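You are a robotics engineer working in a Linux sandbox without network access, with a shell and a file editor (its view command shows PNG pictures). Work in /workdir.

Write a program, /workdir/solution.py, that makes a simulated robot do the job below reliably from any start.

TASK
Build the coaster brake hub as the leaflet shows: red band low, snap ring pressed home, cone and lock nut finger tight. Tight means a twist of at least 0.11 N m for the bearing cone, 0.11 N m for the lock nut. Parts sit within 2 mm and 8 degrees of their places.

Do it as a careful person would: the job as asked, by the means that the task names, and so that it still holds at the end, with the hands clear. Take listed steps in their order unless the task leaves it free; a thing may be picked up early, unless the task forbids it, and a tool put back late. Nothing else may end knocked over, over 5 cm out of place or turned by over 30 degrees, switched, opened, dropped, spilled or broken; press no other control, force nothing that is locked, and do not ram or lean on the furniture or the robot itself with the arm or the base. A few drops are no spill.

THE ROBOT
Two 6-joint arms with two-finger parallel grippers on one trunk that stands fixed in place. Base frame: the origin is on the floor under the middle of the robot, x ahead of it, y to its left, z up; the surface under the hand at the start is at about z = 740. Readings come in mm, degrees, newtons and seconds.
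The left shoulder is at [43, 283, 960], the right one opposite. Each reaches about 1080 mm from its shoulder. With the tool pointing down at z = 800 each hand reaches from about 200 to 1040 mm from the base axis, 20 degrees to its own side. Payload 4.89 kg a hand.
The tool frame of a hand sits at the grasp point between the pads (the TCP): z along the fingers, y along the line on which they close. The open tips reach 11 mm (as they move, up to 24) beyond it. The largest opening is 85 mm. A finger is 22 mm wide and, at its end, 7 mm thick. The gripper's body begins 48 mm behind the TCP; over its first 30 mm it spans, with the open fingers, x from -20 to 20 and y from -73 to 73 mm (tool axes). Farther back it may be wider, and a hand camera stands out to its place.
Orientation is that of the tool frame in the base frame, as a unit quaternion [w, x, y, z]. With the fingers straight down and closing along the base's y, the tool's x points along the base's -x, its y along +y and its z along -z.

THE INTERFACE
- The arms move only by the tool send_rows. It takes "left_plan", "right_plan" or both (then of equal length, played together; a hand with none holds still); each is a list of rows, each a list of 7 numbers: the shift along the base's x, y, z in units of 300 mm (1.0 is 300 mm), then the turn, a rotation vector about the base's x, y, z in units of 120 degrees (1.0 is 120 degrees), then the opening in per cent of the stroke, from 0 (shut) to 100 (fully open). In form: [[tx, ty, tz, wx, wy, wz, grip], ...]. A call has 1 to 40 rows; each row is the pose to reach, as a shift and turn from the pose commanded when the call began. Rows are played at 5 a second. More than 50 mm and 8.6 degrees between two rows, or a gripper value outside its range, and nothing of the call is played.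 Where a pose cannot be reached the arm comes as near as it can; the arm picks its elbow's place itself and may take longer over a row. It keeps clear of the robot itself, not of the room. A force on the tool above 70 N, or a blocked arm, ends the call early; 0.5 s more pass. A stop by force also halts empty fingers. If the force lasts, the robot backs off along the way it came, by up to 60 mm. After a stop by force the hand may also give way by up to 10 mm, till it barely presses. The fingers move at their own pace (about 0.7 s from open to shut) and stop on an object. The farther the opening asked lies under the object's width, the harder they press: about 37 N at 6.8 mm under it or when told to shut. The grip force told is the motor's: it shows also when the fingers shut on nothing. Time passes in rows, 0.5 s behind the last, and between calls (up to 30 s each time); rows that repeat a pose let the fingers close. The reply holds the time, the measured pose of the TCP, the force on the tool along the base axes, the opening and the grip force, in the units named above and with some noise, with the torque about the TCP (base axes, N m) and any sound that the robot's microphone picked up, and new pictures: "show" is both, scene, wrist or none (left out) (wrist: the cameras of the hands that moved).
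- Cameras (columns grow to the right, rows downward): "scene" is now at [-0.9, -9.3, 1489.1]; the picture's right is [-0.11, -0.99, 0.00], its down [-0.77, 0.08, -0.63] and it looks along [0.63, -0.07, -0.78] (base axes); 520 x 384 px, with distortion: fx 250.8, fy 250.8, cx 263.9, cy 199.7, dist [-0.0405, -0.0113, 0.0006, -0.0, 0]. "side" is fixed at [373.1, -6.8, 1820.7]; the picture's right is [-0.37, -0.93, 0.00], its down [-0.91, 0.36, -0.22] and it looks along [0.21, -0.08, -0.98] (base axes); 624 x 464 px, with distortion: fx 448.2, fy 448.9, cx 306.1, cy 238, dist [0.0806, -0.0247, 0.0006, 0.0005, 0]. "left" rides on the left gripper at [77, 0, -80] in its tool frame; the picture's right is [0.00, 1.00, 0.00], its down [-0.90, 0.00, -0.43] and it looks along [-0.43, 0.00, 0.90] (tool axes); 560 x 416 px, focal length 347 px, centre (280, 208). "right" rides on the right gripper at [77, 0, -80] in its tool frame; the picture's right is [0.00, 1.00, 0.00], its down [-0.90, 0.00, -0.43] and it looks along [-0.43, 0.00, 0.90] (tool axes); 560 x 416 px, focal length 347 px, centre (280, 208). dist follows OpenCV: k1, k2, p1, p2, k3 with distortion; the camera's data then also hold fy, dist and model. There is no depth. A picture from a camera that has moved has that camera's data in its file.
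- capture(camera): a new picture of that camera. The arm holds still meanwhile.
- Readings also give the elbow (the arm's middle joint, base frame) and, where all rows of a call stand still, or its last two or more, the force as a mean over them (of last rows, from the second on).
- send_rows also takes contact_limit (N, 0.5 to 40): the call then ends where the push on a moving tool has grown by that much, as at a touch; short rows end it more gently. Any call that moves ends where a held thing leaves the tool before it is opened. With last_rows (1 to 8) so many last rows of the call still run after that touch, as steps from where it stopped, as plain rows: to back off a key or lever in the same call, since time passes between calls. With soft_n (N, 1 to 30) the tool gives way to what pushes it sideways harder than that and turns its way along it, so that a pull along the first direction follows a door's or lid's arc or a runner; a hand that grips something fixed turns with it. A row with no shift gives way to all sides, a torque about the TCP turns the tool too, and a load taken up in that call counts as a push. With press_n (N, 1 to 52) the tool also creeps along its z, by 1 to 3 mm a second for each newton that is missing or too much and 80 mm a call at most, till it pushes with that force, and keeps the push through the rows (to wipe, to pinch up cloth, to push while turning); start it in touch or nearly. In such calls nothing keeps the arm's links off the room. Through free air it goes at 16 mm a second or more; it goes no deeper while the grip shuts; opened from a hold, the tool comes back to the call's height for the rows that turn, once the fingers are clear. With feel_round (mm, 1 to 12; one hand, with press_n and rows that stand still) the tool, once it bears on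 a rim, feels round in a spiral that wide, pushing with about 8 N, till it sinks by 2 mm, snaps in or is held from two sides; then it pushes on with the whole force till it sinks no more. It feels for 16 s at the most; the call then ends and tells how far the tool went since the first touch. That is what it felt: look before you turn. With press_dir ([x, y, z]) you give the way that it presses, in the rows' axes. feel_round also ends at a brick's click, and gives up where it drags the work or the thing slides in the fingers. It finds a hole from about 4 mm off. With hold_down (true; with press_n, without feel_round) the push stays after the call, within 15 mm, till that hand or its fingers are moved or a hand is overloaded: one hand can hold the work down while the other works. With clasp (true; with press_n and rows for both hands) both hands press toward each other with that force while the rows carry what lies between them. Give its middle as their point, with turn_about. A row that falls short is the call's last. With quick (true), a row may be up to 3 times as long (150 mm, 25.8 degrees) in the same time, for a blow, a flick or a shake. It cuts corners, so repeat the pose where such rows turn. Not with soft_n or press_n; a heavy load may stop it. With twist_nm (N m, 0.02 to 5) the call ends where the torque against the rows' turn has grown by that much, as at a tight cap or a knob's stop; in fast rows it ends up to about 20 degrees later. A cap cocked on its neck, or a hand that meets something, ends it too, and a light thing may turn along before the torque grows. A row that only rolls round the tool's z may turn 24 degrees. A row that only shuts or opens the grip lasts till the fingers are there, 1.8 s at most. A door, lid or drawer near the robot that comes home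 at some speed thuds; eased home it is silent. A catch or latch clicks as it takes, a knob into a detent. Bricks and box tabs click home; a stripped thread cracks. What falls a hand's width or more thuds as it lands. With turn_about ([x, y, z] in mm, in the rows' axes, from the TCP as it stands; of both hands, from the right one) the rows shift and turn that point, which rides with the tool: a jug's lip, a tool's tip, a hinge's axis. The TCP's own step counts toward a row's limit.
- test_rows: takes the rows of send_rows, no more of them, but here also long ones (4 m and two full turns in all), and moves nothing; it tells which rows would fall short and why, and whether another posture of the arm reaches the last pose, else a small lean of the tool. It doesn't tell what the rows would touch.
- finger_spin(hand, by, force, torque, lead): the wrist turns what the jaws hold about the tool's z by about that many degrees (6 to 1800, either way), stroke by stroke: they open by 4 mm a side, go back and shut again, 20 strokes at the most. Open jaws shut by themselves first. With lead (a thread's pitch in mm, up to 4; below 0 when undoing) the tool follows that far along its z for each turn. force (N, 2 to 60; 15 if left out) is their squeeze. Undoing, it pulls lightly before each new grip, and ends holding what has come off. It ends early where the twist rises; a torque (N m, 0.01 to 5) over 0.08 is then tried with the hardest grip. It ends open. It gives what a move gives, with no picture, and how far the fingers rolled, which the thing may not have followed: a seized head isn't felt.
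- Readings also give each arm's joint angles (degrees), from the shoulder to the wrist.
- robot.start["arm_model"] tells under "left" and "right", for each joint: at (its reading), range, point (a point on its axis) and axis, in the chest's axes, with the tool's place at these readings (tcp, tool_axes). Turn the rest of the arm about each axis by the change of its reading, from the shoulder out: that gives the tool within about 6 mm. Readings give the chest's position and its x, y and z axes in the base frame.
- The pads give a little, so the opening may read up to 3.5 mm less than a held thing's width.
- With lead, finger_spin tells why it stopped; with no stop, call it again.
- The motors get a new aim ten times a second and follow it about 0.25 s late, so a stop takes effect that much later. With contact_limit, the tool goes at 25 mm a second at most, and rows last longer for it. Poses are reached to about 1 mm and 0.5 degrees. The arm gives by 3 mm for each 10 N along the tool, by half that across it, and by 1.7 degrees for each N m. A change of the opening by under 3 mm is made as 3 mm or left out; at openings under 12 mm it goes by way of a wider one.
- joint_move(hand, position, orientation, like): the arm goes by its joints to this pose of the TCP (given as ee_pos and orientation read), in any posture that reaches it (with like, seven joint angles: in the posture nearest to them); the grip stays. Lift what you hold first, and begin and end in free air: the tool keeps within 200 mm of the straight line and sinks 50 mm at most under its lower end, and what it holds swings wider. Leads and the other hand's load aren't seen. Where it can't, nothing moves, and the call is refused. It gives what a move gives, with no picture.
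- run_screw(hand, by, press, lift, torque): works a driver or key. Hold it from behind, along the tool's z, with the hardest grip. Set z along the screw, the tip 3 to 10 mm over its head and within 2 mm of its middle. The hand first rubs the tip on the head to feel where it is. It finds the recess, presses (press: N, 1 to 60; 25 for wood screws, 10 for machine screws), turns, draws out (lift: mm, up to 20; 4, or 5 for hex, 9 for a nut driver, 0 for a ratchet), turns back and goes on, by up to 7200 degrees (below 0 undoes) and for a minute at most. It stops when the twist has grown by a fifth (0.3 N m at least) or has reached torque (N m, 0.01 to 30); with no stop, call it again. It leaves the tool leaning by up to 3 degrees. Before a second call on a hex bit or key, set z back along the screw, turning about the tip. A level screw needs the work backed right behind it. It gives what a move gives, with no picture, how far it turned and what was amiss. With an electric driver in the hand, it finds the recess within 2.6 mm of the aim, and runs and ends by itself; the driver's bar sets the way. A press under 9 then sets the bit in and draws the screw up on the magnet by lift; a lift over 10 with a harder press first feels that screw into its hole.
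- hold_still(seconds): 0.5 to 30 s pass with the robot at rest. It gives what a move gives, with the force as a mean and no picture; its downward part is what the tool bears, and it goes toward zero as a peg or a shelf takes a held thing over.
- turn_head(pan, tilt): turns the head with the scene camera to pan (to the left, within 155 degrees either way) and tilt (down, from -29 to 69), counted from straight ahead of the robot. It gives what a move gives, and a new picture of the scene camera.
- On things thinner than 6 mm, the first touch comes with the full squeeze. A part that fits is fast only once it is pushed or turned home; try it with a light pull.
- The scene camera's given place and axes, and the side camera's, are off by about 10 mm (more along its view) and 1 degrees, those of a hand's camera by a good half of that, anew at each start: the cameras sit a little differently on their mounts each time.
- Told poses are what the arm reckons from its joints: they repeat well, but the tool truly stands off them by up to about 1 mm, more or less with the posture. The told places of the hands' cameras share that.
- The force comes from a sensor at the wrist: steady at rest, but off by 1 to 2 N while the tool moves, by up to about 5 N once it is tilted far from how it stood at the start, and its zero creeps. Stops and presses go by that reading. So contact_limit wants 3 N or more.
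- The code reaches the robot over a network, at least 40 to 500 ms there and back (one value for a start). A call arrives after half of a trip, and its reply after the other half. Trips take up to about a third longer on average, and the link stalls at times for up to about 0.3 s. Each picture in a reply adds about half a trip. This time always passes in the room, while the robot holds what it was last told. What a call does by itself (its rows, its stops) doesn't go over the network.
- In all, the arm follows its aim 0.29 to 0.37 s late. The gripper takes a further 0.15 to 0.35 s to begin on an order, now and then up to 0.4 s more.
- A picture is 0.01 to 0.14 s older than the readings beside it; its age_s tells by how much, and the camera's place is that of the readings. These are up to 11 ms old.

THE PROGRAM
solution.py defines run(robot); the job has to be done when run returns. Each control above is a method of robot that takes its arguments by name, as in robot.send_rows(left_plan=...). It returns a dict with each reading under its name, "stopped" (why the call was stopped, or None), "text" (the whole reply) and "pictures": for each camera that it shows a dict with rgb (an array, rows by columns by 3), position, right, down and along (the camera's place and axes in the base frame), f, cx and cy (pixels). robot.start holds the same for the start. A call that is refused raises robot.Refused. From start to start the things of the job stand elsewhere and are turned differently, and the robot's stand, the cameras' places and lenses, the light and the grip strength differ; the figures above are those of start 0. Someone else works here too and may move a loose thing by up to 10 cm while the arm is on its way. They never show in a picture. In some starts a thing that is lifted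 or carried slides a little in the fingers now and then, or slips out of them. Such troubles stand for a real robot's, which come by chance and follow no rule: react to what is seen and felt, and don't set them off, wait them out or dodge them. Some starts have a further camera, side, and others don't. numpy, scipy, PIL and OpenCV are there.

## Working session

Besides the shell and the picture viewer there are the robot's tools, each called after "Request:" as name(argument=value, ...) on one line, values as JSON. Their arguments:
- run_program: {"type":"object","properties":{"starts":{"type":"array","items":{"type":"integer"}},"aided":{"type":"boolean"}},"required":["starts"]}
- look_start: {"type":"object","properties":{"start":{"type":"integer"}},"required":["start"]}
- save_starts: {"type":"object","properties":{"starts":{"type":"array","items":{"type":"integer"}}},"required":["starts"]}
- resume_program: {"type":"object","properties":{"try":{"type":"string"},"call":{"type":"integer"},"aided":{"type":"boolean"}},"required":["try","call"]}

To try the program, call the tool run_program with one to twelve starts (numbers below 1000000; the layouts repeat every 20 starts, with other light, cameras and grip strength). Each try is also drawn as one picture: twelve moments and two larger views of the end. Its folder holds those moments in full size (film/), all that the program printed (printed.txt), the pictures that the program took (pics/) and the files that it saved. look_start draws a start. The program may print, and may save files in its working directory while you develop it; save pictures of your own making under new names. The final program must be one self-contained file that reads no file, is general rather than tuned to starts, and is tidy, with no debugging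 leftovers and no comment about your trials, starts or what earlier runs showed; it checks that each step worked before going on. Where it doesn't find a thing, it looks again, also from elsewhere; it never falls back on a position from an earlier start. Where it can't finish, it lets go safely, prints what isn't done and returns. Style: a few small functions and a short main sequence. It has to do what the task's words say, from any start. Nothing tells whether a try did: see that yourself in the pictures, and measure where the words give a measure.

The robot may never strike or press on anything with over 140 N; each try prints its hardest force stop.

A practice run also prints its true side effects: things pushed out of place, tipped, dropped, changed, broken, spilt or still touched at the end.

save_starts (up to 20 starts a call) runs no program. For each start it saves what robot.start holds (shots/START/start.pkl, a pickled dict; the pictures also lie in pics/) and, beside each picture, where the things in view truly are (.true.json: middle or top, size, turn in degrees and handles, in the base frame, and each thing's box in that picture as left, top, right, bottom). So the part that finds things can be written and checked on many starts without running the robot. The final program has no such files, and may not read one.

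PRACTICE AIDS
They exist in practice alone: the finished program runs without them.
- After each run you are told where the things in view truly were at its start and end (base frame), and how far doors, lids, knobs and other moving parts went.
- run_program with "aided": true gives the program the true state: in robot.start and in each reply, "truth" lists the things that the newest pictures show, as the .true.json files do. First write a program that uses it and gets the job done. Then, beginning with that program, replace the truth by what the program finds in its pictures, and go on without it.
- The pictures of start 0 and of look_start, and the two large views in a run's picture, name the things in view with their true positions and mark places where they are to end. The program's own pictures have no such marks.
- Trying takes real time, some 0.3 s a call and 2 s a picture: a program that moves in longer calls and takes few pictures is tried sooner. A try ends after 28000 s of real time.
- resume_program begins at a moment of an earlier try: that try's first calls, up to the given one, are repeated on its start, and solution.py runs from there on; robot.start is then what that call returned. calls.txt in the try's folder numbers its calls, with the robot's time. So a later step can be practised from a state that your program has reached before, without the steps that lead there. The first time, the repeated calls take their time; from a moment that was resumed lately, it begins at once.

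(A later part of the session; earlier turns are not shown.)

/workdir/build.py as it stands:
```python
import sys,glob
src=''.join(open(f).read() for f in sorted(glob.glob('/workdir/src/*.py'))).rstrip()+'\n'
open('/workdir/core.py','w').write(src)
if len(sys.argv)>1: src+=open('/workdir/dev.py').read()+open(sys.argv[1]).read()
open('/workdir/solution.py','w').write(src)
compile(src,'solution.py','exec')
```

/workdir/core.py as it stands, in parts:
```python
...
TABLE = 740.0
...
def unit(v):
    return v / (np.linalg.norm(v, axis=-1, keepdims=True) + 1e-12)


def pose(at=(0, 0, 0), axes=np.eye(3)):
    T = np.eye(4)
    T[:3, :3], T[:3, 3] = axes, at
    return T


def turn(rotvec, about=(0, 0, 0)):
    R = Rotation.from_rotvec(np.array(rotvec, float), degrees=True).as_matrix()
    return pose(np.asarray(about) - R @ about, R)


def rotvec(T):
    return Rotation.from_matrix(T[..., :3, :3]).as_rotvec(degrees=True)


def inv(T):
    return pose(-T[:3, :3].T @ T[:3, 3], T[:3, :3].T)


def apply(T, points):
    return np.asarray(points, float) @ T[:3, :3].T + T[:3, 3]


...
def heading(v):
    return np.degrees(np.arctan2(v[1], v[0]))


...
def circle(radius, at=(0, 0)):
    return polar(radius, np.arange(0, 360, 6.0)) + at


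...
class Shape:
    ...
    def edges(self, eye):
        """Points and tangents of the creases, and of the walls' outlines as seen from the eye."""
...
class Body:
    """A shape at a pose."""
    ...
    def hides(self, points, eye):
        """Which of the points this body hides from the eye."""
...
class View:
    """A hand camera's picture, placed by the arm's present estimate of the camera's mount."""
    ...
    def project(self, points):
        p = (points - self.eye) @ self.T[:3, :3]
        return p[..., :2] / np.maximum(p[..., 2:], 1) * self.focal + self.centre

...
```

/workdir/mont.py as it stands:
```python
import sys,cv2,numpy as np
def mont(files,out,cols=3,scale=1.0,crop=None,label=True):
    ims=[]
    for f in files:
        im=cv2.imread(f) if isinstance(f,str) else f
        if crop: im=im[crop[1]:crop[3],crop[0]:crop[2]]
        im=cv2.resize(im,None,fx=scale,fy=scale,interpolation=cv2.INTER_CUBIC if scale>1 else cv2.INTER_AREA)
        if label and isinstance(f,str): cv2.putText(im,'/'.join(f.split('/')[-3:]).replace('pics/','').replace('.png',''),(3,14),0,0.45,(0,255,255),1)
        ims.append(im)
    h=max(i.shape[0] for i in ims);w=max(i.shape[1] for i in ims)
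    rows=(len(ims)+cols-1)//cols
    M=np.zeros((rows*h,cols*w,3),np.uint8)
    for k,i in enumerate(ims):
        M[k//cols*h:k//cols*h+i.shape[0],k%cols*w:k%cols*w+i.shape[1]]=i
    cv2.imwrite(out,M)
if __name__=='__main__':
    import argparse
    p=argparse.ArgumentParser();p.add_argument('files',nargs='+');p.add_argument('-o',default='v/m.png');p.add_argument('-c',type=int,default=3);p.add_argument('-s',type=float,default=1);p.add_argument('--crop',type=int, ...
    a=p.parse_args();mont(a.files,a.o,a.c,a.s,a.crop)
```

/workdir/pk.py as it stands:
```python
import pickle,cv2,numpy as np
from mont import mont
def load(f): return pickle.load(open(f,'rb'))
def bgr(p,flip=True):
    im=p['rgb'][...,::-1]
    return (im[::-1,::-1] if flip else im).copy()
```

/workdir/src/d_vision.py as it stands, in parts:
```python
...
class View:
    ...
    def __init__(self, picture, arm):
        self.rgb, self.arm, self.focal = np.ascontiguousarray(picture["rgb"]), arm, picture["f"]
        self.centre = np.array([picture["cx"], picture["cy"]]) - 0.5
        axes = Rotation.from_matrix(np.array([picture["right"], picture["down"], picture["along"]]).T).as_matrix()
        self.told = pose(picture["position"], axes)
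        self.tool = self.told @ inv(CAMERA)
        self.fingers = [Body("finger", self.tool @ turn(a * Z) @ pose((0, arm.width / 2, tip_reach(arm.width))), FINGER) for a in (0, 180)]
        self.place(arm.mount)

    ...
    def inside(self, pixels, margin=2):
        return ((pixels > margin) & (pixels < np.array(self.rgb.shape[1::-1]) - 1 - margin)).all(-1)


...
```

Request:
run_program(starts=[0,1,2,3,4,5,6,7,8,9], aided=true)

```text
start 0: the program ran to its end; ended at 64 s after 33 calls; force stops 0; side effects: none; picture: runs/008_start0/film.png
truly, at the start (base frame, mm): large dust cover middle [503.0, 60.0, 764.0], turned -88.0 degrees; large ball ring middle [499.0, 150.0, 765.0], turned -88.0 degrees; clutch spring middle [462.0, -23.0, 747.0], turned 69.0 degrees; brake shoe middle [674.0, -195.0, 753.0], turned 10.0 degrees; brake shoe middle [780.0, -304.0, 753.0], turned 52.0 degrees; clutch cone middle [755.0, -73.0, 752.0], turned -117.0 degrees; hub shell middle [734.0, -491.0, 775.0], turned -154.0 degrees; large ball ring middle [669.0, 151.0, 765.0], turned -88.0 degrees; driver middle [596.0, -217.0, 760.0], turned -105.0 degrees; small dust cover middle [586.0, 238.0, 763.0], turned -88.0 degrees; hub sprocket middle [598.0, 63.0, 765.0], turned -88.0 degrees; small ball ring middle [589.0, 153.0, 764.0], turned -88.0 degrees; snap ring middle [496.0, 235.0, 764.0], turned -88.0 degrees; bearing cone middle [745.0, -369.0, 745.0], turned -168.0 degrees; lock nut middle [495.0, -512.0, 762.0], turned -83.0 degrees; ring board middle [582.0, 150.0, 753.0], turned -88.0 degrees
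truly, at the end (base frame, mm): large dust cover middle [503.0, 60.0, 764.0], turned -88.0 degrees; large ball ring middle [499.0, 150.0, 765.0], turned -88.0 degrees; clutch spring middle [462.0, -23.0, 747.0], turned 69.0 degrees; brake shoe middle [674.0, -195.0, 753.0], turned 10.0 degrees; brake shoe middle [780.0, -304.0, 753.0], turned 52.0 degrees; clutch cone middle [755.0, -73.0, 752.0], turned -117.0 degrees; hub shell middle [734.0, -491.0, 775.0], turned -154.0 degrees; large ball ring middle [669.0, 151.0, 765.0], turned -88.0 degrees; driver middle [596.0, -217.0, 760.0], turned -105.0 degrees; small dust cover middle [586.0, 238.0, 763.0], turned -88.0 degrees; hub sprocket middle [598.0, 63.0, 765.0], turned -88.0 degrees; small ball ring middle [589.0, 153.0, 764.0], turned -88.0 degrees; snap ring middle [496.0, 235.0, 764.0], turned -88.0 degrees; bearing cone middle [745.0, -369.0, 745.0], turned -168.0 degrees; lock nut middle [495.0, -512.0, 762.0], turned -83.0 degrees; hub parts board middle [573.0, -437.0, 754.0], turned -83.0 degrees
left 0.3808113041790328 [ 5.14 -0.31 -0.59 -0.15 -0.08 -0.15]
right 0.28811124689731066 [-2.97  2.78 11.93 -0.    0.44  0.07]

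start 1: the program ran to its end; ended at 60 s after 33 calls; force stops 0; side effects: none; picture: runs/008_start1/film.png
truly, at the start (base frame, mm): large dust cover middle [546.0, 148.0, 764.0], turned -74.0 degrees; large ball ring middle [522.0, 234.0, 765.0], turned -74.0 degrees; clutch spring middle [744.0, -403.0, 747.0], turned -145.0 degrees; brake shoe middle [713.0, -446.0, 753.0], turned 63.0 degrees; brake shoe middle [876.0, -127.0, 753.0], turned 98.0 degrees; clutch cone middle [619.0, -103.0, 758.0], turned 143.0 degrees; hub shell middle [608.0, -404.0, 775.0], turned -106.0 degrees; large ball ring middle [686.0, 276.0, 765.0], turned -74.0 degrees; driver middle [684.0, 33.0, 756.0], turned 95.0 degrees; small dust cover middle [585.0, 341.0, 763.0], turned -74.0 degrees; hub sprocket middle [638.0, 174.0, 765.0], turned -74.0 degrees; small ball ring middle [608.0, 259.0, 764.0], turned -74.0 degrees; snap ring middle [498.0, 316.0, 764.0], turned -74.0 degrees; bearing cone middle [772.0, -58.0, 745.0], turned -69.0 degrees; lock nut middle [664.0, -328.0, 762.0], turned -88.0 degrees; ring board middle [602.0, 255.0, 753.0], turned -74.0 degrees
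truly, at the end (base frame, mm): large dust cover middle [546.0, 148.0, 764.0], turned -74.0 degrees; large ball ring middle [522.0, 234.0, 765.0], turned -74.0 degrees; clutch spring middle [744.0, -403.0, 747.0], turned -145.0 degrees; brake shoe middle [713.0, -446.0, 753.0], turned 63.0 degrees; brake shoe middle [876.0, -127.0, 753.0], turned 98.0 degrees; clutch cone middle [619.0, -103.0, 758.0], turned 143.0 degrees; hub shell middle [608.0, -404.0, 775.0], turned -106.0 degrees; large ball ring middle [686.0, 276.0, 765.0], turned -74.0 degrees; driver middle [684.0, 33.0, 756.0], turned 95.0 degrees; small dust cover middle [585.0, 341.0, 763.0], turned -74.0 degrees; hub sprocket middle [638.0, 174.0, 765.0], turned -74.0 degrees; small ball ring middle [608.0, 259.0, 764.0], turned -74.0 degrees; snap ring middle [498.0, 316.0, 764.0], turned -74.0 degrees; bearing cone middle [772.0, -58.0, 745.0], turned -69.0 degrees; lock nut middle [664.0, -328.0, 762.0], turned -88.0 degrees
left 0.9840086049560843 [ 2.07 -0.83 10.57  0.22 -0.05 -0.  ]
right 0.18426216100308246 [ 3.28 -4.63  4.6  -0.23 -0.01  0.3 ]

start 2: the program ran to its end; ended at 58 s after 33 calls; force stops 0; side effects: none; picture: runs/008_start2/film.png
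truly, at the start (base frame, mm): large dust cover middle [641.0, 157.0, 764.0], turned -74.0 degrees; large ball ring middle [617.0, 244.0, 765.0], turned -74.0 degrees; clutch spring middle [853.0, -370.0, 748.0], turned 177.0 degrees; brake shoe middle [631.0, -355.0, 753.0], turned 34.0 degrees; brake shoe middle [665.0, -238.0, 753.0], turned -39.0 degrees; clutch cone middle [610.0, -12.0, 752.0], turned -93.0 degrees; hub shell middle [756.0, 21.0, 778.0], turned -125.0 degrees; large ball ring middle [782.0, 285.0, 765.0], turned -74.0 degrees; driver middle [847.0, 61.0, 760.0], turned -126.0 degrees; small dust cover middle [681.0, 350.0, 763.0], turned -74.0 degrees; hub sprocket middle [733.0, 183.0, 765.0], turned -74.0 degrees; small ball ring middle [704.0, 268.0, 764.0], turned -74.0 degrees; snap ring middle [594.0, 326.0, 764.0], turned -74.0 degrees; bearing cone middle [851.0, -239.0, 757.0], turned -146.0 degrees; lock nut middle [717.0, -314.0, 762.0], turned -91.0 degrees; ring board middle [697.0, 264.0, 753.0], turned -74.0 degrees
truly, at the end (base frame, mm): large dust cover middle [641.0, 157.0, 764.0], turned -74.0 degrees; large ball ring middle [617.0, 244.0, 765.0], turned -74.0 degrees; clutch spring middle [853.0, -370.0, 748.0], turned 177.0 degrees; brake shoe middle [631.0, -355.0, 753.0], turned 34.0 degrees; brake shoe middle [665.0, -238.0, 753.0], turned -39.0 degrees; clutch cone middle [610.0, -12.0, 752.0], turned -93.0 degrees; hub shell middle [756.0, 21.0, 778.0], turned -125.0 degrees; large ball ring middle [782.0, 285.0, 765.0], turned -74.0 degrees; driver middle [847.0, 61.0, 760.0], turned -126.0 degrees; small dust cover middle [681.0, 350.0, 763.0], turned -74.0 degrees; hub sprocket middle [733.0, 183.0,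 765.0], turned -74.0 degrees; small ball ring middle [704.0, 268.0, 764.0], turned -74.0 degrees; snap ring middle [594.0, 326.0, 764.0], turned -74.0 degrees; bearing cone middle [851.0, -239.0, 757.0], turned -146.0 degrees; lock nut middle [717.0, -314.0, 762.0], turned -91.0 degrees
left 0.20775726063143599 [-4.   -3.4   8.03  0.18 -0.2  -0.09]
right 0.19297123803383107 [-2.04  0.23  3.49 -0.16  0.03  0.06]

start 3: the program ran to its end; ended at 64 s after 33 calls; force stops 0; side effects: none; picture: runs/008_start3/film.png
truly, at the start (base frame, mm): large dust cover middle [605.0, 62.0, 764.0], turned -60.0 degrees; large ball ring middle [561.0, 141.0, 765.0], turned -60.0 degrees; clutch spring middle [711.0, -42.0, 747.0], turned 33.0 degrees; brake shoe middle [678.0, -336.0, 765.0], turned 91.0 degrees; brake shoe middle [511.0, -462.0, 753.0], turned 164.0 degrees; clutch cone middle [453.0, -372.0, 752.0], turned 4.0 degrees; hub shell middle [646.0, -77.0, 775.0], turned -49.0 degrees; large ball ring middle [711.0, 220.0, 765.0], turned -60.0 degrees; driver middle [548.0, -214.0, 772.0], turned -28.0 degrees; small dust cover middle [597.0, 259.0, 763.0], turned -60.0 degrees; hub sprocket middle [688.0, 109.0, 765.0], turned -60.0 degrees; small ball ring middle [639.0, 185.0, 764.0], turned -60.0 degrees; snap ring middle [519.0, 214.0, 764.0], turned -60.0 degrees; bearing cone middle [452.0, -284.0, 745.0], turned -15.0 degrees; lock nut middle [563.0, -382.0, 762.0], turned -85.0 degrees; hub parts board middle [644.0, -309.0, 754.0], turned -85.0 degrees
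truly, at the end (base frame, mm): large dust cover middle [605.0, 62.0, 764.0], turned -60.0 degrees; large ball ring middle [561.0, 141.0, 765.0], turned -60.0 degrees; clutch spring middle [711.0, -42.0, 747.0], turned 33.0 degrees; brake shoe middle [678.0, -336.0, 765.0], turned 91.0 degrees; brake shoe middle [511.0, -462.0, 753.0], turned 164.0 degrees; clutch cone middle [453.0, -372.0, 752.0], turned 4.0 degrees; hub shell middle [646.0, -77.0, 775.0], turned -49.0 degrees; large ball ring middle [711.0, 220.0, 765.0], turned -60.0 degrees; driver middle [548.0, -214.0, 772.0], turned -28.0 degrees; small dust cover middle [597.0, 259.0, 763.0], turned -60.0 degrees; hub sprocket middle [688.0, 109.0, 765.0], turned -60.0 degrees; small ball ring middle [639.0, 185.0, 764.0], turned -60.0 degrees; snap ring middle [519.0, 214.0, 764.0], turned -60.0 degrees; bearing cone middle [452.0, -284.0, 745.0], turned -15.0 degrees; lock nut middle [563.0, -382.0, 762.0], turned -85.0 degrees
left 0.31967908555945973 [-3.5   4.33  3.06 -0.4   0.22  0.29]
right 0.2317591735253042 [-0.47  0.11 -7.88 -0.05  0.34  0.03]

start 4: the program ran to its end; ended at 56 s after 33 calls; force stops 0; side effects: none; picture: runs/008_start4/film.png
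truly, at the start (base frame, mm): large dust cover middle [601.0, 174.0, 764.0], turned -64.0 degrees; large ball ring middle [562.0, 255.0, 765.0], turned -64.0 degrees; clutch spring middle [611.0, -343.0, 748.0], turned 0.0 degrees; brake shoe middle [441.0, -204.0, 753.0], turned -85.0 degrees; brake shoe middle [650.0, -166.0, 765.0], turned 69.0 degrees; clutch cone middle [610.0, -46.0, 755.0], turned -95.0 degrees; hub shell middle [738.0, -188.0, 776.0], turned -35.0 degrees; large ball ring middle [717.0, 325.0, 765.0], turned -64.0 degrees; driver middle [451.0, -85.0, 760.0], turned 74.0 degrees; small dust cover middle [605.0, 371.0, 763.0], turned -64.0 degrees; hub sprocket middle [687.0, 216.0, 765.0], turned -64.0 degrees; small ball ring middle [643.0, 294.0, 764.0], turned -64.0 degrees; snap ring middle [524.0, 331.0, 764.0], turned -64.0 degrees; bearing cone middle [580.0, -437.0, 745.0], turned 93.0 degrees; lock nut middle [504.0, -278.0, 762.0], turned -89.0 degrees; hub parts board middle [590.0, -212.0, 754.0], turned -89.0 degrees
truly, at the end (base frame, mm): large dust cover middle [601.0, 174.0, 764.0], turned -64.0 degrees; large ball ring middle [562.0, 255.0, 765.0], turned -64.0 degrees; clutch spring middle [611.0, -343.0, 748.0], turned 0.0 degrees; brake shoe middle [441.0, -204.0, 753.0], turned -85.0 degrees; brake shoe middle [650.0, -166.0, 765.0], turned 69.0 degrees; clutch cone middle [610.0, -46.0, 755.0], turned -95.0 degrees; hub shell middle [738.0, -188.0, 776.0], turned -35.0 degrees; large ball ring middle [717.0, 325.0, 765.0], turned -64.0 degrees; driver middle [451.0, -85.0, 760.0], turned 74.0 degrees; small dust cover middle [605.0, 371.0, 763.0], turned -64.0 degrees; hub sprocket middle [687.0, 216.0,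 765.0], turned -64.0 degrees; small ball ring middle [643.0, 294.0, 764.0], turned -64.0 degrees; snap ring middle [524.0, 331.0, 764.0], turned -64.0 degrees; bearing cone middle [580.0, -437.0, 745.0], turned 93.0 degrees; lock nut middle [504.0, -278.0, 762.0], turned -89.0 degrees
left 0.3585325367023546 [ 1.99  1.34 -0.16 -0.23  0.51  0.22]
right 0.24616066992053742 [  6.45  -4.94 -11.03  -0.33  -0.16  -0.5 ]

start 5: the program ran to its end; ended at 56 s after 33 calls; force stops 0; side effects: none; picture: runs/008_start5/film.png
truly, at the start (base frame, mm): large dust cover middle [584.0, 175.0, 764.0], turned -73.0 degrees; large ball ring middle [558.0, 261.0, 765.0], turned -73.0 degrees; clutch spring middle [470.0, -129.0, 747.0], turned 146.0 degrees; brake shoe middle [579.0, -187.0, 765.0], turned 149.0 degrees; brake shoe middle [510.0, -225.0, 765.0], turned 111.0 degrees; clutch cone middle [778.0, -273.0, 752.0], turned 30.0 degrees; hub shell middle [625.0, -86.0, 775.0], turned -85.0 degrees; large ball ring middle [722.0, 306.0, 765.0], turned -73.0 degrees; driver middle [677.0, -375.0, 760.0], turned 143.0 degrees; small dust cover middle [619.0, 369.0, 763.0], turned -73.0 degrees; hub sprocket middle [675.0, 203.0, 765.0], turned -73.0 degrees; small ball ring middle [644.0, 287.0, 764.0], turned -73.0 degrees; snap ring middle [533.0, 342.0, 764.0], turned -73.0 degrees; bearing cone middle [331.0, -207.0, 745.0], turned 41.0 degrees; lock nut middle [525.0, -290.0, 762.0], turned -90.0 degrees; ring board middle [638.0, 283.0, 753.0], turned -73.0 degrees
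truly, at the end (base frame, mm): large dust cover middle [584.0, 175.0, 764.0], turned -73.0 degrees; large ball ring middle [558.0, 261.0, 765.0], turned -73.0 degrees; clutch spring middle [470.0, -129.0, 747.0], turned 146.0 degrees; brake shoe middle [579.0, -187.0, 765.0], turned 149.0 degrees; brake shoe middle [510.0, -225.0, 765.0], turned 111.0 degrees; clutch cone middle [778.0, -273.0, 752.0], turned 30.0 degrees; hub shell middle [625.0, -86.0, 775.0], turned -85.0 degrees; large ball ring middle [722.0, 306.0, 765.0], turned -73.0 degrees; driver middle [677.0, -375.0, 760.0], turned 143.0 degrees; small dust cover middle [619.0, 369.0, 763.0], turned -73.0 degrees; hub sprocket middle [675.0, 203.0, 765.0], turned -73.0 degrees; small ball ring middle [644.0, 287.0, 764.0], turned -73.0 degrees; snap ring middle [533.0, 342.0, 764.0], turned -73.0 degrees; bearing cone middle [331.0, -207.0, 745.0], turned 41.0 degrees; lock nut middle [525.0, -290.0, 762.0], turned -90.0 degrees
left 0.3030117746513993 [-6.39  0.86  7.89 -0.48 -0.57 -0.06]
right 0.3175902545744699 [ 2.41  8.77 -3.26  0.57  0.36 -0.12]

start 6: the program ran to its end; ended at 58 s after 33 calls; force stops 0; side effects: none; picture: runs/008_start6/film.png
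truly, at the start (base frame, mm): large dust cover middle [506.0, 296.0, 764.0], turned -119.0 degrees; large ball ring middle [550.0, 374.0, 765.0], turned -119.0 degrees; clutch spring middle [852.0, -305.0, 747.0], turned -75.0 degrees; brake shoe middle [699.0, 52.0, 747.0], turned -95.0 degrees; brake shoe middle [727.0, -343.0, 747.0], turned -6.0 degrees; clutch cone middle [809.0, -91.0, 755.0], turned -147.0 degrees; hub shell middle [830.0, -239.0, 780.0], turned 33.0 degrees; large ball ring middle [696.0, 287.0, 765.0], turned -119.0 degrees; driver middle [780.0, 78.0, 760.0], turned -176.0 degrees; small dust cover middle [670.0, 405.0, 763.0], turned -119.0 degrees; hub sprocket middle [589.0, 250.0, 765.0], turned -119.0 degrees; small ball ring middle [629.0, 331.0, 764.0], turned -119.0 degrees; snap ring middle [592.0, 449.0, 764.0], turned -119.0 degrees; bearing cone middle [818.0, 24.0, 745.0], turned 7.0 degrees; lock nut middle [591.0, -278.0, 762.0], turned -90.0 degrees; ring board middle [621.0, 332.0, 753.0], turned -119.0 degrees
truly, at the end (base frame, mm): large dust cover middle [506.0, 296.0, 764.0], turned -119.0 degrees; large ball ring middle [550.0, 374.0, 765.0], turned -119.0 degrees; clutch spring middle [852.0, -305.0, 747.0], turned -75.0 degrees; brake shoe middle [699.0, 52.0, 747.0], turned -95.0 degrees; brake shoe middle [727.0, -343.0, 747.0], turned -6.0 degrees; clutch cone middle [809.0, -91.0, 755.0], turned -147.0 degrees; hub shell middle [830.0, -239.0, 780.0], turned 33.0 degrees; large ball ring middle [696.0, 287.0, 765.0], turned -119.0 degrees; driver middle [780.0, 78.0, 760.0], turned -176.0 degrees; small dust cover middle [670.0, 405.0, 763.0], turned -119.0 degrees; hub sprocket middle [589.0, 250.0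, 765.0], turned -119.0 degrees; small ball ring middle [629.0, 331.0, 764.0], turned -119.0 degrees; snap ring middle [592.0, 449.0, 764.0], turned -119.0 degrees; bearing cone middle [818.0, 24.0, 745.0], turned 7.0 degrees; lock nut middle [591.0, -278.0, 762.0], turned -90.0 degrees
left 0.37345162450182134 [-2.52  0.79 -9.29  0.24  0.28  0.03]
right 0.2988678797847161 [ 3.34  0.13  1.88 -0.53 -0.05 -0.32]

start 7: the program ran to its end; ended at 62 s after 33 calls; force stops 0; side effects: none; picture: runs/008_start7/film.png
truly, at the start (base frame, mm): large dust cover middle [467.0, -37.0, 764.0], turned -82.0 degrees; large ball ring middle [455.0, 53.0, 765.0], turned -82.0 degrees; clutch spring middle [766.0, -259.0, 747.0], turned 23.0 degrees; brake shoe middle [644.0, -392.0, 765.0], turned -112.0 degrees; brake shoe middle [594.0, -438.0, 765.0], turned -73.0 degrees; clutch cone middle [763.0, -62.0, 752.0], turned 12.0 degrees; hub shell middle [438.0, -377.0, 775.0], turned 16.0 degrees; large ball ring middle [624.0, 70.0, 765.0], turned -82.0 degrees; driver middle [601.0, -517.0, 760.0], turned -98.0 degrees; small dust cover middle [533.0, 149.0, 763.0], turned -82.0 degrees; hub sprocket middle [561.0, -24.0, 765.0], turned -82.0 degrees; small ball ring middle [544.0, 64.0, 764.0], turned -82.0 degrees; snap ring middle [444.0, 137.0, 764.0], turned -82.0 degrees; bearing cone middle [584.0, -157.0, 751.0], turned 35.0 degrees; lock nut middle [555.0, -419.0, 762.0], turned -87.0 degrees; ring board middle [537.0, 61.0, 753.0], turned -82.0 degrees
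truly, at the end (base frame, mm): large dust cover middle [467.0, -37.0, 764.0], turned -82.0 degrees; large ball ring middle [455.0, 53.0, 765.0], turned -82.0 degrees; clutch spring middle [766.0, -259.0, 747.0], turned 23.0 degrees; brake shoe middle [644.0, -392.0, 765.0], turned -112.0 degrees; brake shoe middle [594.0, -438.0, 765.0], turned -73.0 degrees; clutch cone middle [763.0, -62.0, 752.0], turned 12.0 degrees; hub shell middle [438.0, -377.0, 775.0], turned 16.0 degrees; large ball ring middle [624.0, 70.0, 765.0], turned -82.0 degrees; driver middle [601.0, -517.0, 760.0], turned -98.0 degrees; small dust cover middle [533.0, 149.0, 763.0], turned -82.0 degrees; hub sprocket middle [561.0, -24.0, 765.0], turned -82.0 degrees; small ball ring middle [544.0, 64.0, 764.0], turned -82.0 degrees; snap ring middle [444.0, 137.0, 764.0], turned -82.0 degrees; bearing cone middle [584.0, -157.0, 751.0], turned 35.0 degrees; lock nut middle [555.0, -419.0, 762.0], turned -87.0 degrees
left 0.3220923471247436 [4.52 4.12 0.58 0.07 0.58 0.2 ]
right 0.4187565151784975 [-1.49  1.37 10.61 -0.38 -0.09  0.24]

start 8: the program ran to its end; ended at 65 s after 33 calls; force stops 0; side effects: none; picture: runs/008_start8/film.png
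truly, at the start (base frame, mm): large dust cover middle [497.0, 81.0, 764.0], turned -73.0 degrees; large ball ring middle [472.0, 168.0, 765.0], turned -73.0 degrees; clutch spring middle [667.0, -224.0, 759.0], turned -168.0 degrees; brake shoe middle [713.0, -252.0, 747.0], turned -64.0 degrees; brake shoe middle [553.0, -311.0, 765.0], turned 58.0 degrees; clutch cone middle [778.0, -49.0, 752.0], turned 168.0 degrees; hub shell middle [691.0, -61.0, 775.0], turned -10.0 degrees; large ball ring middle [636.0, 212.0, 765.0], turned -73.0 degrees; driver middle [539.0, -33.0, 760.0], turned -36.0 degrees; small dust cover middle [534.0, 275.0, 763.0], turned -73.0 degrees; hub sprocket middle [588.0, 109.0, 765.0], turned -73.0 degrees; small ball ring middle [558.0, 193.0, 764.0], turned -73.0 degrees; snap ring middle [447.0, 249.0, 764.0], turned -73.0 degrees; bearing cone middle [810.0, -117.0, 745.0], turned 96.0 degrees; lock nut middle [551.0, -428.0, 762.0], turned -64.0 degrees; ring board middle [551.0, 189.0, 753.0], turned -73.0 degrees
truly, at the end (base frame, mm): large dust cover middle [497.0, 81.0, 764.0], turned -73.0 degrees; large ball ring middle [472.0, 168.0, 765.0], turned -73.0 degrees; clutch spring middle [667.0, -224.0, 759.0], turned -168.0 degrees; brake shoe middle [713.0, -252.0, 747.0], turned -64.0 degrees; brake shoe middle [553.0, -311.0, 765.0], turned 58.0 degrees; clutch cone middle [778.0, -49.0, 752.0], turned 168.0 degrees; hub shell middle [691.0, -61.0, 775.0], turned -10.0 degrees; large ball ring middle [636.0, 212.0, 765.0], turned -73.0 degrees; driver middle [539.0, -33.0, 760.0], turned -36.0 degrees; small dust cover middle [534.0, 275.0, 763.0], turned -73.0 degrees; hub sprocket middle [588.0, 109.0, 765.0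], turned -73.0 degrees; small ball ring middle [558.0, 193.0, 764.0], turned -73.0 degrees; snap ring middle [447.0, 249.0, 764.0], turned -73.0 degrees; bearing cone middle [810.0, -117.0, 745.0], turned 96.0 degrees; lock nut middle [551.0, -428.0, 762.0], turned -64.0 degrees
left 0.2003566762743877 [-3.65 -2.67  5.61  0.59  0.28  0.13]
right 0.6087318738133776 [ 2.42 -2.87  2.24 -0.22 -0.1   0.7 ]

start 9: the program ran to its end; ended at 67 s after 33 calls; force stops 0; side effects: none; picture: runs/008_start9/film.png
truly, at the start (base frame, mm): large dust cover middle [630.0, 177.0, 764.0], turned -92.0 degrees; large ball ring middle [633.0, 267.0, 765.0], turned -92.0 degrees; clutch spring middle [582.0, 36.0, 747.0], turned -152.0 degrees; brake shoe middle [831.0, 89.0, 753.0], turned 161.0 degrees; brake shoe middle [566.0, -107.0, 753.0], turned -122.0 degrees; clutch cone middle [847.0, -20.0, 752.0], turned 2.0 degrees; hub shell middle [696.0, -376.0, 769.0], turned 178.0 degrees; large ball ring middle [803.0, 257.0, 765.0], turned -92.0 degrees; driver middle [887.0, -176.0, 772.0], turned 80.0 degrees; small dust cover middle [725.0, 349.0, 763.0], turned -92.0 degrees; hub sprocket middle [725.0, 174.0, 765.0], turned -92.0 degrees; small ball ring middle [723.0, 264.0, 764.0], turned -92.0 degrees; snap ring middle [635.0, 352.0, 764.0], turned -92.0 degrees; bearing cone middle [558.0, -198.0, 745.0], turned 55.0 degrees; lock nut middle [667.0, -235.0, 762.0], turned -99.0 degrees; ring board middle [715.0, 262.0, 753.0], turned -92.0 degrees
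truly, at the end (base frame, mm): large dust cover middle [630.0, 177.0, 764.0], turned -92.0 degrees; large ball ring middle [633.0, 267.0, 765.0], turned -92.0 degrees; clutch spring middle [582.0, 36.0, 747.0], turned -152.0 degrees; brake shoe middle [831.0, 89.0, 753.0], turned 161.0 degrees; brake shoe middle [566.0, -107.0, 753.0], turned -122.0 degrees; clutch cone middle [847.0, -20.0, 752.0], turned 2.0 degrees; hub shell middle [696.0, -376.0, 769.0], turned 178.0 degrees; large ball ring middle [803.0, 257.0, 765.0], turned -92.0 degrees; driver middle [887.0, -176.0, 772.0], turned 80.0 degrees; small dust cover middle [725.0, 349.0, 763.0], turned -92.0 degrees; hub sprocket middle [725.0, 174.0, 765.0], turned -92.0 degrees; small ball ring middle [723.0, 264.0, 764.0], turned -92.0 degrees; snap ring middle [635.0, 352.0, 764.0], turned -92.0 degrees; bearing cone middle [558.0, -198.0, 745.0], turned 55.0 degrees; lock nut middle [667.0, -235.0, 762.0], turned -99.0 degrees
left 0.5242136645362868 [ 2.56  0.63  1.9  -0.08 -0.01 -0.39]
right 0.19315725781490684 [  2.89  -1.05 -16.49  -0.2    0.56  -0.37]
```

```bash
cd /workdir; cat runs/008_start0/log.txt | cut -c1-200 | head -20
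```

```text
1 1 3.2 send_rows {'left_plan': 12} [380.2, 559.7, 1100.2] 85.2 [0.5, -0.2, -0.2] [0.03, 0.07, -0.01] 
2 3 6.2 send_rows {'right_plan': 10} [380.0, -560.3, 1099.5] 85.2 [-0.3, 0.6, 0.0] [-0.07, -0.04, 0.0] 
3 4 8.3 send_rows {'left_plan': 6} [429.8, 399.8, 1045.0] 85.2 [0.1, 0.2, 0.4] [-0.02, 0.02, 0.0] 
4 4 None capture {'camera': 'left'} None None None None taken
5 5 11.4 send_rows {'left_plan': 9} [430.0, 129.7, 1044.9] 85.2 [0.0, 0.3, 0.0] [-0.06, 0.04, -0.01] 
6 6 None capture {'camera': 'left'} None None None None taken
7 7 13.9 send_rows {'left_plan': 6} [590.5, 59.7, 1044.5] 85.2 [-0.5, 0.1, 0.7] [-0.02, -0.07, 0.0] 
8 7 None capture {'camera': 'left'} None None None None taken
9 9 17.6 send_rows {'left_plan': 12} [619.8, 240.3, 1045.0] 85.2 [-0.1, -0.2, -0.2] [0.05, 0.0, 0.0] 
10 9 None capture {'camera': 'left'} None None None None taken
11 11 22.3 send_rows {'left_plan': 17} [640.7, 440.4, 1044.7] 85.2 [0.0, -0.4, 0.3] [0.05, 0.02, 0.01] 
12 12 None capture {'camera': 'left'} None None None None taken
13 13 26.2 send_rows {'left_plan': 13} [600.3, 299.8, 1044.7] 85.2 [0.4, -0.2, 0.6] [0.05, 0.08, 0.0] 
14 14 None capture {'camera': 'left'} None None None None taken
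15 15 29.9 send_rows {'left_plan': 12} [560.4, 179.9, 1044.8] 85.2 [0.3, -0.4, 0.1] [0.07, 0.04, 0.01] 
16 16 None capture {'camera': 'left'} None None None None taken
17 20 34.9 send_rows {'left_plan': 12} [380.2, 559.6, 1099.7] 85.2 [0.2, -0.1, -0.1] [0.02, 0.02, 0.0] 
18 21 37.0 send_rows {'right_plan': 6} [429.8, -400.0, 1044.8] 85.2 [-0.3, -0.1, 0.2] [0.01, -0.06, 0.0] 
19 21 None capture {'camera': 'right'} None None None None taken
20 22 40.1 send_rows {'right_plan': 9} [429.5, -130.1, 1044.5] 85.2 [-0.5, 0.2, 0.0] [-0.05, -0.08, -0.01] 
```

```bash
cd /workdir
cat > off.py <<'E'
from core import *
import pickle,glob,json,os,re,time
from mont import mont
np.set_printoptions(precision=2, suppress=True, linewidth=160)
class FakeArm:
    def __init__(s,side): s.side=side; s.mount=np.zeros(6); s.width=85; s.held=None; s.sign=1 if side=='left' else -1
def loadpic(f):
    p=pickle.load(open(f,'rb')); p['rgb']=cv2.imdecode(p['rgb'],1)[...,::-1]; return p
def mounts(d):
    m={}
    for l in open(d+'/printed.txt'):
        r=re.match(r'(left|right) [^\[]*\[(.*)\]',l)
        if r and len(r[2].split())==6: m[r[1]]=np.array(r[2].split(),float)
    return m
def views(d,side=None,lo=0,hi=1e9,mount=None):
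    arms={s:FakeArm(s) for s in ('left','right')}
    for s,m in (mount or mounts(d)).items(): arms[s].mount=m
    out=[]
    for f in sorted(glob.glob(d+'/pk/*.pkl')):
        if not lo<=int(f[-8:-4])<=hi: continue
        p=loadpic(f)
        if p['side'] in arms and side in (None,p['side']):
            a=arms[p['side']]; a.width=p['width']; v=View(p,a); v.n=p['n']; v.truth=p['truth']; out.append(v)
    return out
def truth(s):
    T={}
    for f in glob.glob(f'/workdir/shots/{s%20}/pics/*.true.json'):
        for t in json.load(open(f))['things']: T[(t['name'],tuple(t['centre']))]=t
    return list(T.values())
def bgr(v,gamma=1): return np.clip(255*(v.rgb[...,::-1]/255.)**gamma,0,255).astype(np.uint8).copy()
def draw(v,bodies,at=None,half=60,sc=3,gamma=0.7,others=()):
    im=bgr(v,gamma)
    c=v.project(bodies[0].middle if at is None else np.array(at,float)) if half else np.array([280,208])
    hx,hy=(half,half) if half else (280,208)
    o=np.round(c-[hx,hy]); M=np.array([[sc,0,(0.5-o[0])*sc-0.5],[0,sc,(0.5-o[1])*sc-0.5]])
    im=cv2.warpAffine(im,M,(int(2*hx*sc),int(2*hy*sc)),flags=cv2.INTER_CUBIC)
    for b in bodies:
        p,t=b.shape.edges(apply(inv(b.T),v.eye)); p=apply(b.T,p); ok=~b.hides(p,v.eye)
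        for o_ in list(others)+v.fingers: ok&=~o_.hides(p,v.eye)
        for u in v.project(p[ok])@M[:,:2].T+M[:,2]:
            if abs(u).max()<5000: cv2.circle(im,tuple(np.int32(u*16)),12,(255,0,255),-1,cv2.LINE_AA,4)
    return im
E
python3 -c "
from off import *
V=views('runs/008_start1')
mont([bgr(v) for v in V],'v/m.png',5,0.68)
"
```

```text
(no output)
```

View /workdir/v/m.png

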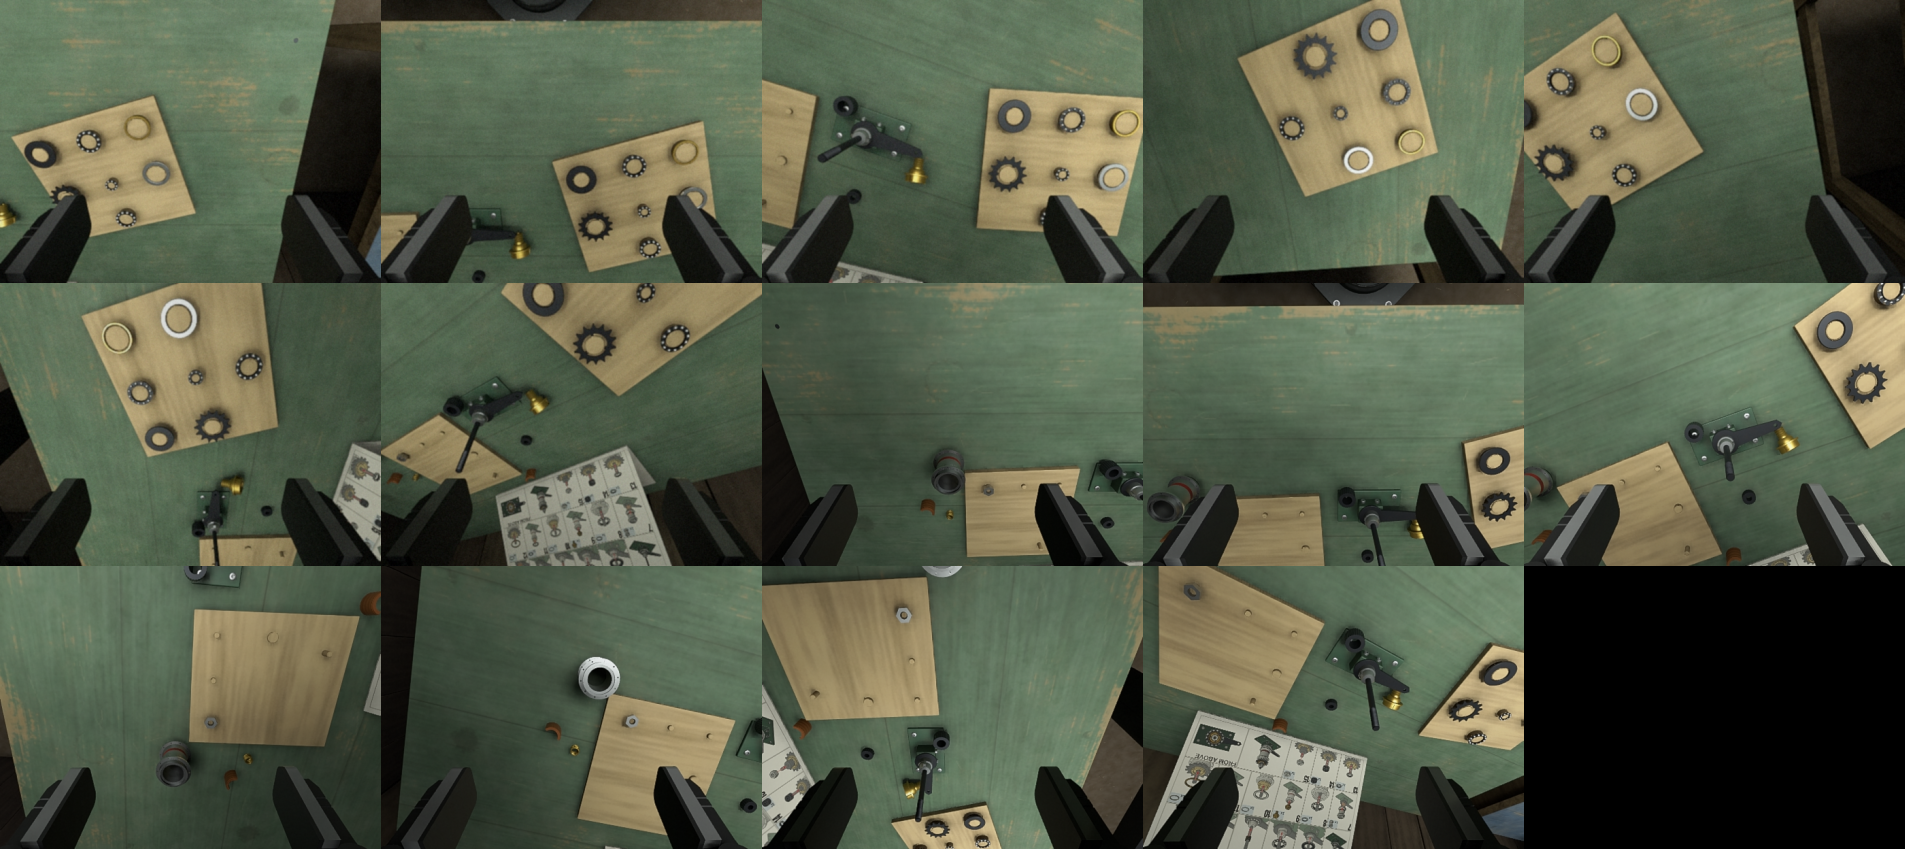

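```bash
cd /workdir; cat >> src/d_vision.py <<'E'

def sample(image, pixels):
    flat = np.float32(pixels).reshape(-1, pixels.shape[-2], 2)
    return cv2.remap(image, flat, None, cv2.INTER_LINEAR, borderMode=cv2.BORDER_REPLICATE).reshape(pixels.shape[:-1] + image.shape[2:])


def seen_edges(body, view, others=()):
    """The points and tangents, in the body's own frame, of the edges that the view shows."""
    points, tangents = body.shape.edges(apply(inv(body.T), view.eye))
    world = apply(body.T, points)
    keep = view.inside(view.project(world), 4) & (world[:, 2] > TABLE - 3)
    for cover in (body, *view.fingers, *others):
        keep[keep] = ~cover.hides(world[keep], view.eye)
    return points[keep], tangents[keep]


def edge_offsets(view, points, tangents, reach):
    """For edge points: the picture's normal, how far along it a contrast lies (pixels), and how strong that is."""
    at = view.project(points)
    along = unit(view.project(points + 0.2 * tangents) - at)
    normal = along[:, ::-1] * [1, -1]
    steps = np.arange(-reach - 1, reach + 1.01, 0.5)
    line = at[:, None] + steps[:, None] * normal[:, None]
    colours = sum(sample(view.smooth, line + k * along[:, None]) for k in (-1.2, 0, 1.2)) / 3
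    slope = np.linalg.norm(colours[:, 2:] - colours[:, :-2], axis=-1) / (colours.mean((1, 2))[:, None] + 30)
    left, mid, right = slope[:, :-2], slope[:, 1:-1], slope[:, 2:]
    merit = np.sqrt(mid) * ((mid >= left) & (mid > right)) * np.exp(-0.5 * (steps[2:-2] / reach) ** 2)
    best = np.arange(len(at)), merit.argmax(1)
    fine = 0.25 * (left[best] - right[best]) / np.minimum(left[best] - 2 * mid[best] + right[best], -1e-6)
    return normal, steps[2:-2][best[1]] + np.clip(fine, -0.5, 0.5), np.clip((mid[best] * (merit[best] > 0) - 0.04) / 0.12, 0, 1)


def freedom(shift, spin, axes=np.eye(3)):
    """The motions that a fit may make: the spread of shifts along, and of turns about, the axes."""
    moves = np.zeros((6, 6))
    moves[:3, :3], moves[3:, 3:] = axes * shift, axes * spin
    return moves


def fit(body, views, moves, others=(), reaches=(8, 5, 3, 2, 1.5)):
    """Moves the body until its edges lie on those in the pictures. Returns the share of them that do."""
    start, pivot, x, share = body.T, body.middle, np.zeros(6), 0.0
    for reach in reaches:
        edges = [(view, *seen_edges(body, view, others)) for view in views]
        edges = [edge for edge in edges if len(edge[1])]
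        if not edges:
            return 0.0
        for _ in range(3):
            rows = []
            for view, points, tangents in edges:
                points = apply(body.T, points)
                normal, offset, strength = edge_offsets(view, points, tangents @ body.T[:3, :3].T, reach)
                local = (points - view.eye) @ view.T[:3, :3]
                pull = np.c_[normal, -np.sum(normal * local[:, :2], 1) / local[:, 2]] @ view.T[:3, :3].T * (view.focal / local[:, 2:])
                rows.append(np.c_[pull, np.radians(np.cross(points - body.middle, pull)), offset, strength])
            rows = np.concatenate(rows)
            J, offset, strength, step = rows[:, :6] @ moves, rows[:, 6], rows[:, 7], np.zeros(6)
            for _ in range(4):
                weight = 0.5 * strength / (1 + ((offset - J @ step) / (0.35 * reach)) ** 2) ** 2 * 1.5 / reach
                step = np.linalg.solve(J.T * weight @ J + np.eye(6), J.T @ (weight * offset) - x)
            x = x + step
            body.T = pose((moves @ x)[:3]) @ turn((moves @ x)[3:], pivot) @ start
            share = np.mean(strength * np.exp(-0.5 * ((offset - J @ step) / 0.8) ** 2))
    return share

E
sed -i 's/^        self.centre = np.array(\[picture\["cx"\], picture\["cy"\]\]) - 0.5/&\n        self.smooth = cv2.GaussianBlur(np.float32(self.rgb), (0, 0), 0.7)/' src/d_vision.py
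python3 build.py; cat > t1.py <<'E'
from off import *
from pk import load
A=FakeArm('right'); m=np.load('cal0_right.npy'); A.mount=np.r_[m[:3],np.degrees(m[3:])]
B=FakeArm('left'); B.mount=np.array([5.14,-0.31,-0.59,-0.15,-0.08,-0.15])
L=lambda n,a=A:View(load(f'runs/005_start0/{n}.pkl'),a)
ims=[]
for n,k,p,yaw,a in (('spring','clutch spring',[462,-23,740],0,A),('shoe','brake shoe',[786,-311,740],142,A),('cl','clutch cone',[755,-73,740],0,A),('shell','hub shell',[734,-491,740],0,A),('driver','driver',[596,-217,740],15,A),('bc','bearing cone',[745,-369,740],0,A),('nut','lock nut',[495,-512,758],-23,A),
  ('ldc','large dust cover',[503,60,762],0,B),('lbr','large ball ring',[499,150,762],0,B),('snap','snap ring',[496,235,762],0,B),('sdc','small dust cover',[586,238,762],0,B),('sbr','small ball ring',[589,153,762],0,B),('spr','hub sprocket',[598,63,764],-88,B)):
    V=[L(n+'0',a),L(n+'1',a)]; b=Body(k,pose(p)@turn(yaw*Z)); t=time.time()
    s=fit(b,V,freedom([3,3,2],[.01,.01,10]))
    print(k,'%.2f'%s,b.T[:3,3]-p,'%.1f'%heading(b.T[:3,0]),'%.2fs'%(time.time()-t))
    r=b.shape.radius*347/np.linalg.norm(b.middle-V[1].eye)*1.1
    ims+=[draw(v,[b],half=r,sc=150/r) for v in V]
V=[L(f'f{k}') for k in range(6)]; b=Body('fixture',pose([550,-160,740])@turn(90*Z)); print(fit(b,V,freedom([3,3,2],[.3,.3,3])),b.T[:3,3],rotvec(b.T))
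ims+=[draw(V[k],[b],half=150,sc=1,at=[550,-160,780]) for k in (1,2,4,5)]
mont(ims,'v/m.png',6)
E
python3 t1.py
```

```text
clutch spring 0.61 [ 0.92 -1.37 -1.03] 0.2 0.02s
brake shoe 0.64 [ 2.91 -0.84 -0.7 ] 142.3 0.02s
clutch cone 0.70 [ 0.36 -1.57 -0.26] 1.3 0.02s
hub shell 0.37 [-0.1  -1.73 -0.32] 0.5 0.10s
driver 0.54 [ 0.64 -1.3  -0.51] 13.6 0.06s
bearing cone 0.67 [ 0.01 -1.69 -0.41] -0.4 0.02s
lock nut 0.82 [-0.06 -1.58 -0.55] -23.0 0.02s
large dust cover 0.57 [-0.32 -1.19 -0.21] 2.0 0.03s
large ball ring 0.40 [ 0.69 -1.5   0.85] -2.4 0.02s
snap ring 0.42 [ 0.76 -1.23  0.75] -0.2 0.02s
small dust cover 0.49 [ 0.9  -0.56 -0.04] -2.9 0.03s
small ball ring 0.46 [ 0.37 -0.61 -1.44] -1.2 0.02s
hub sprocket 0.31 [-0.43 -0.42  0.57] -86.9 0.04s
0.5250037568309928 [ 550.94 -160.97  741.03] [ 0.11 -0.34 90.01]
```

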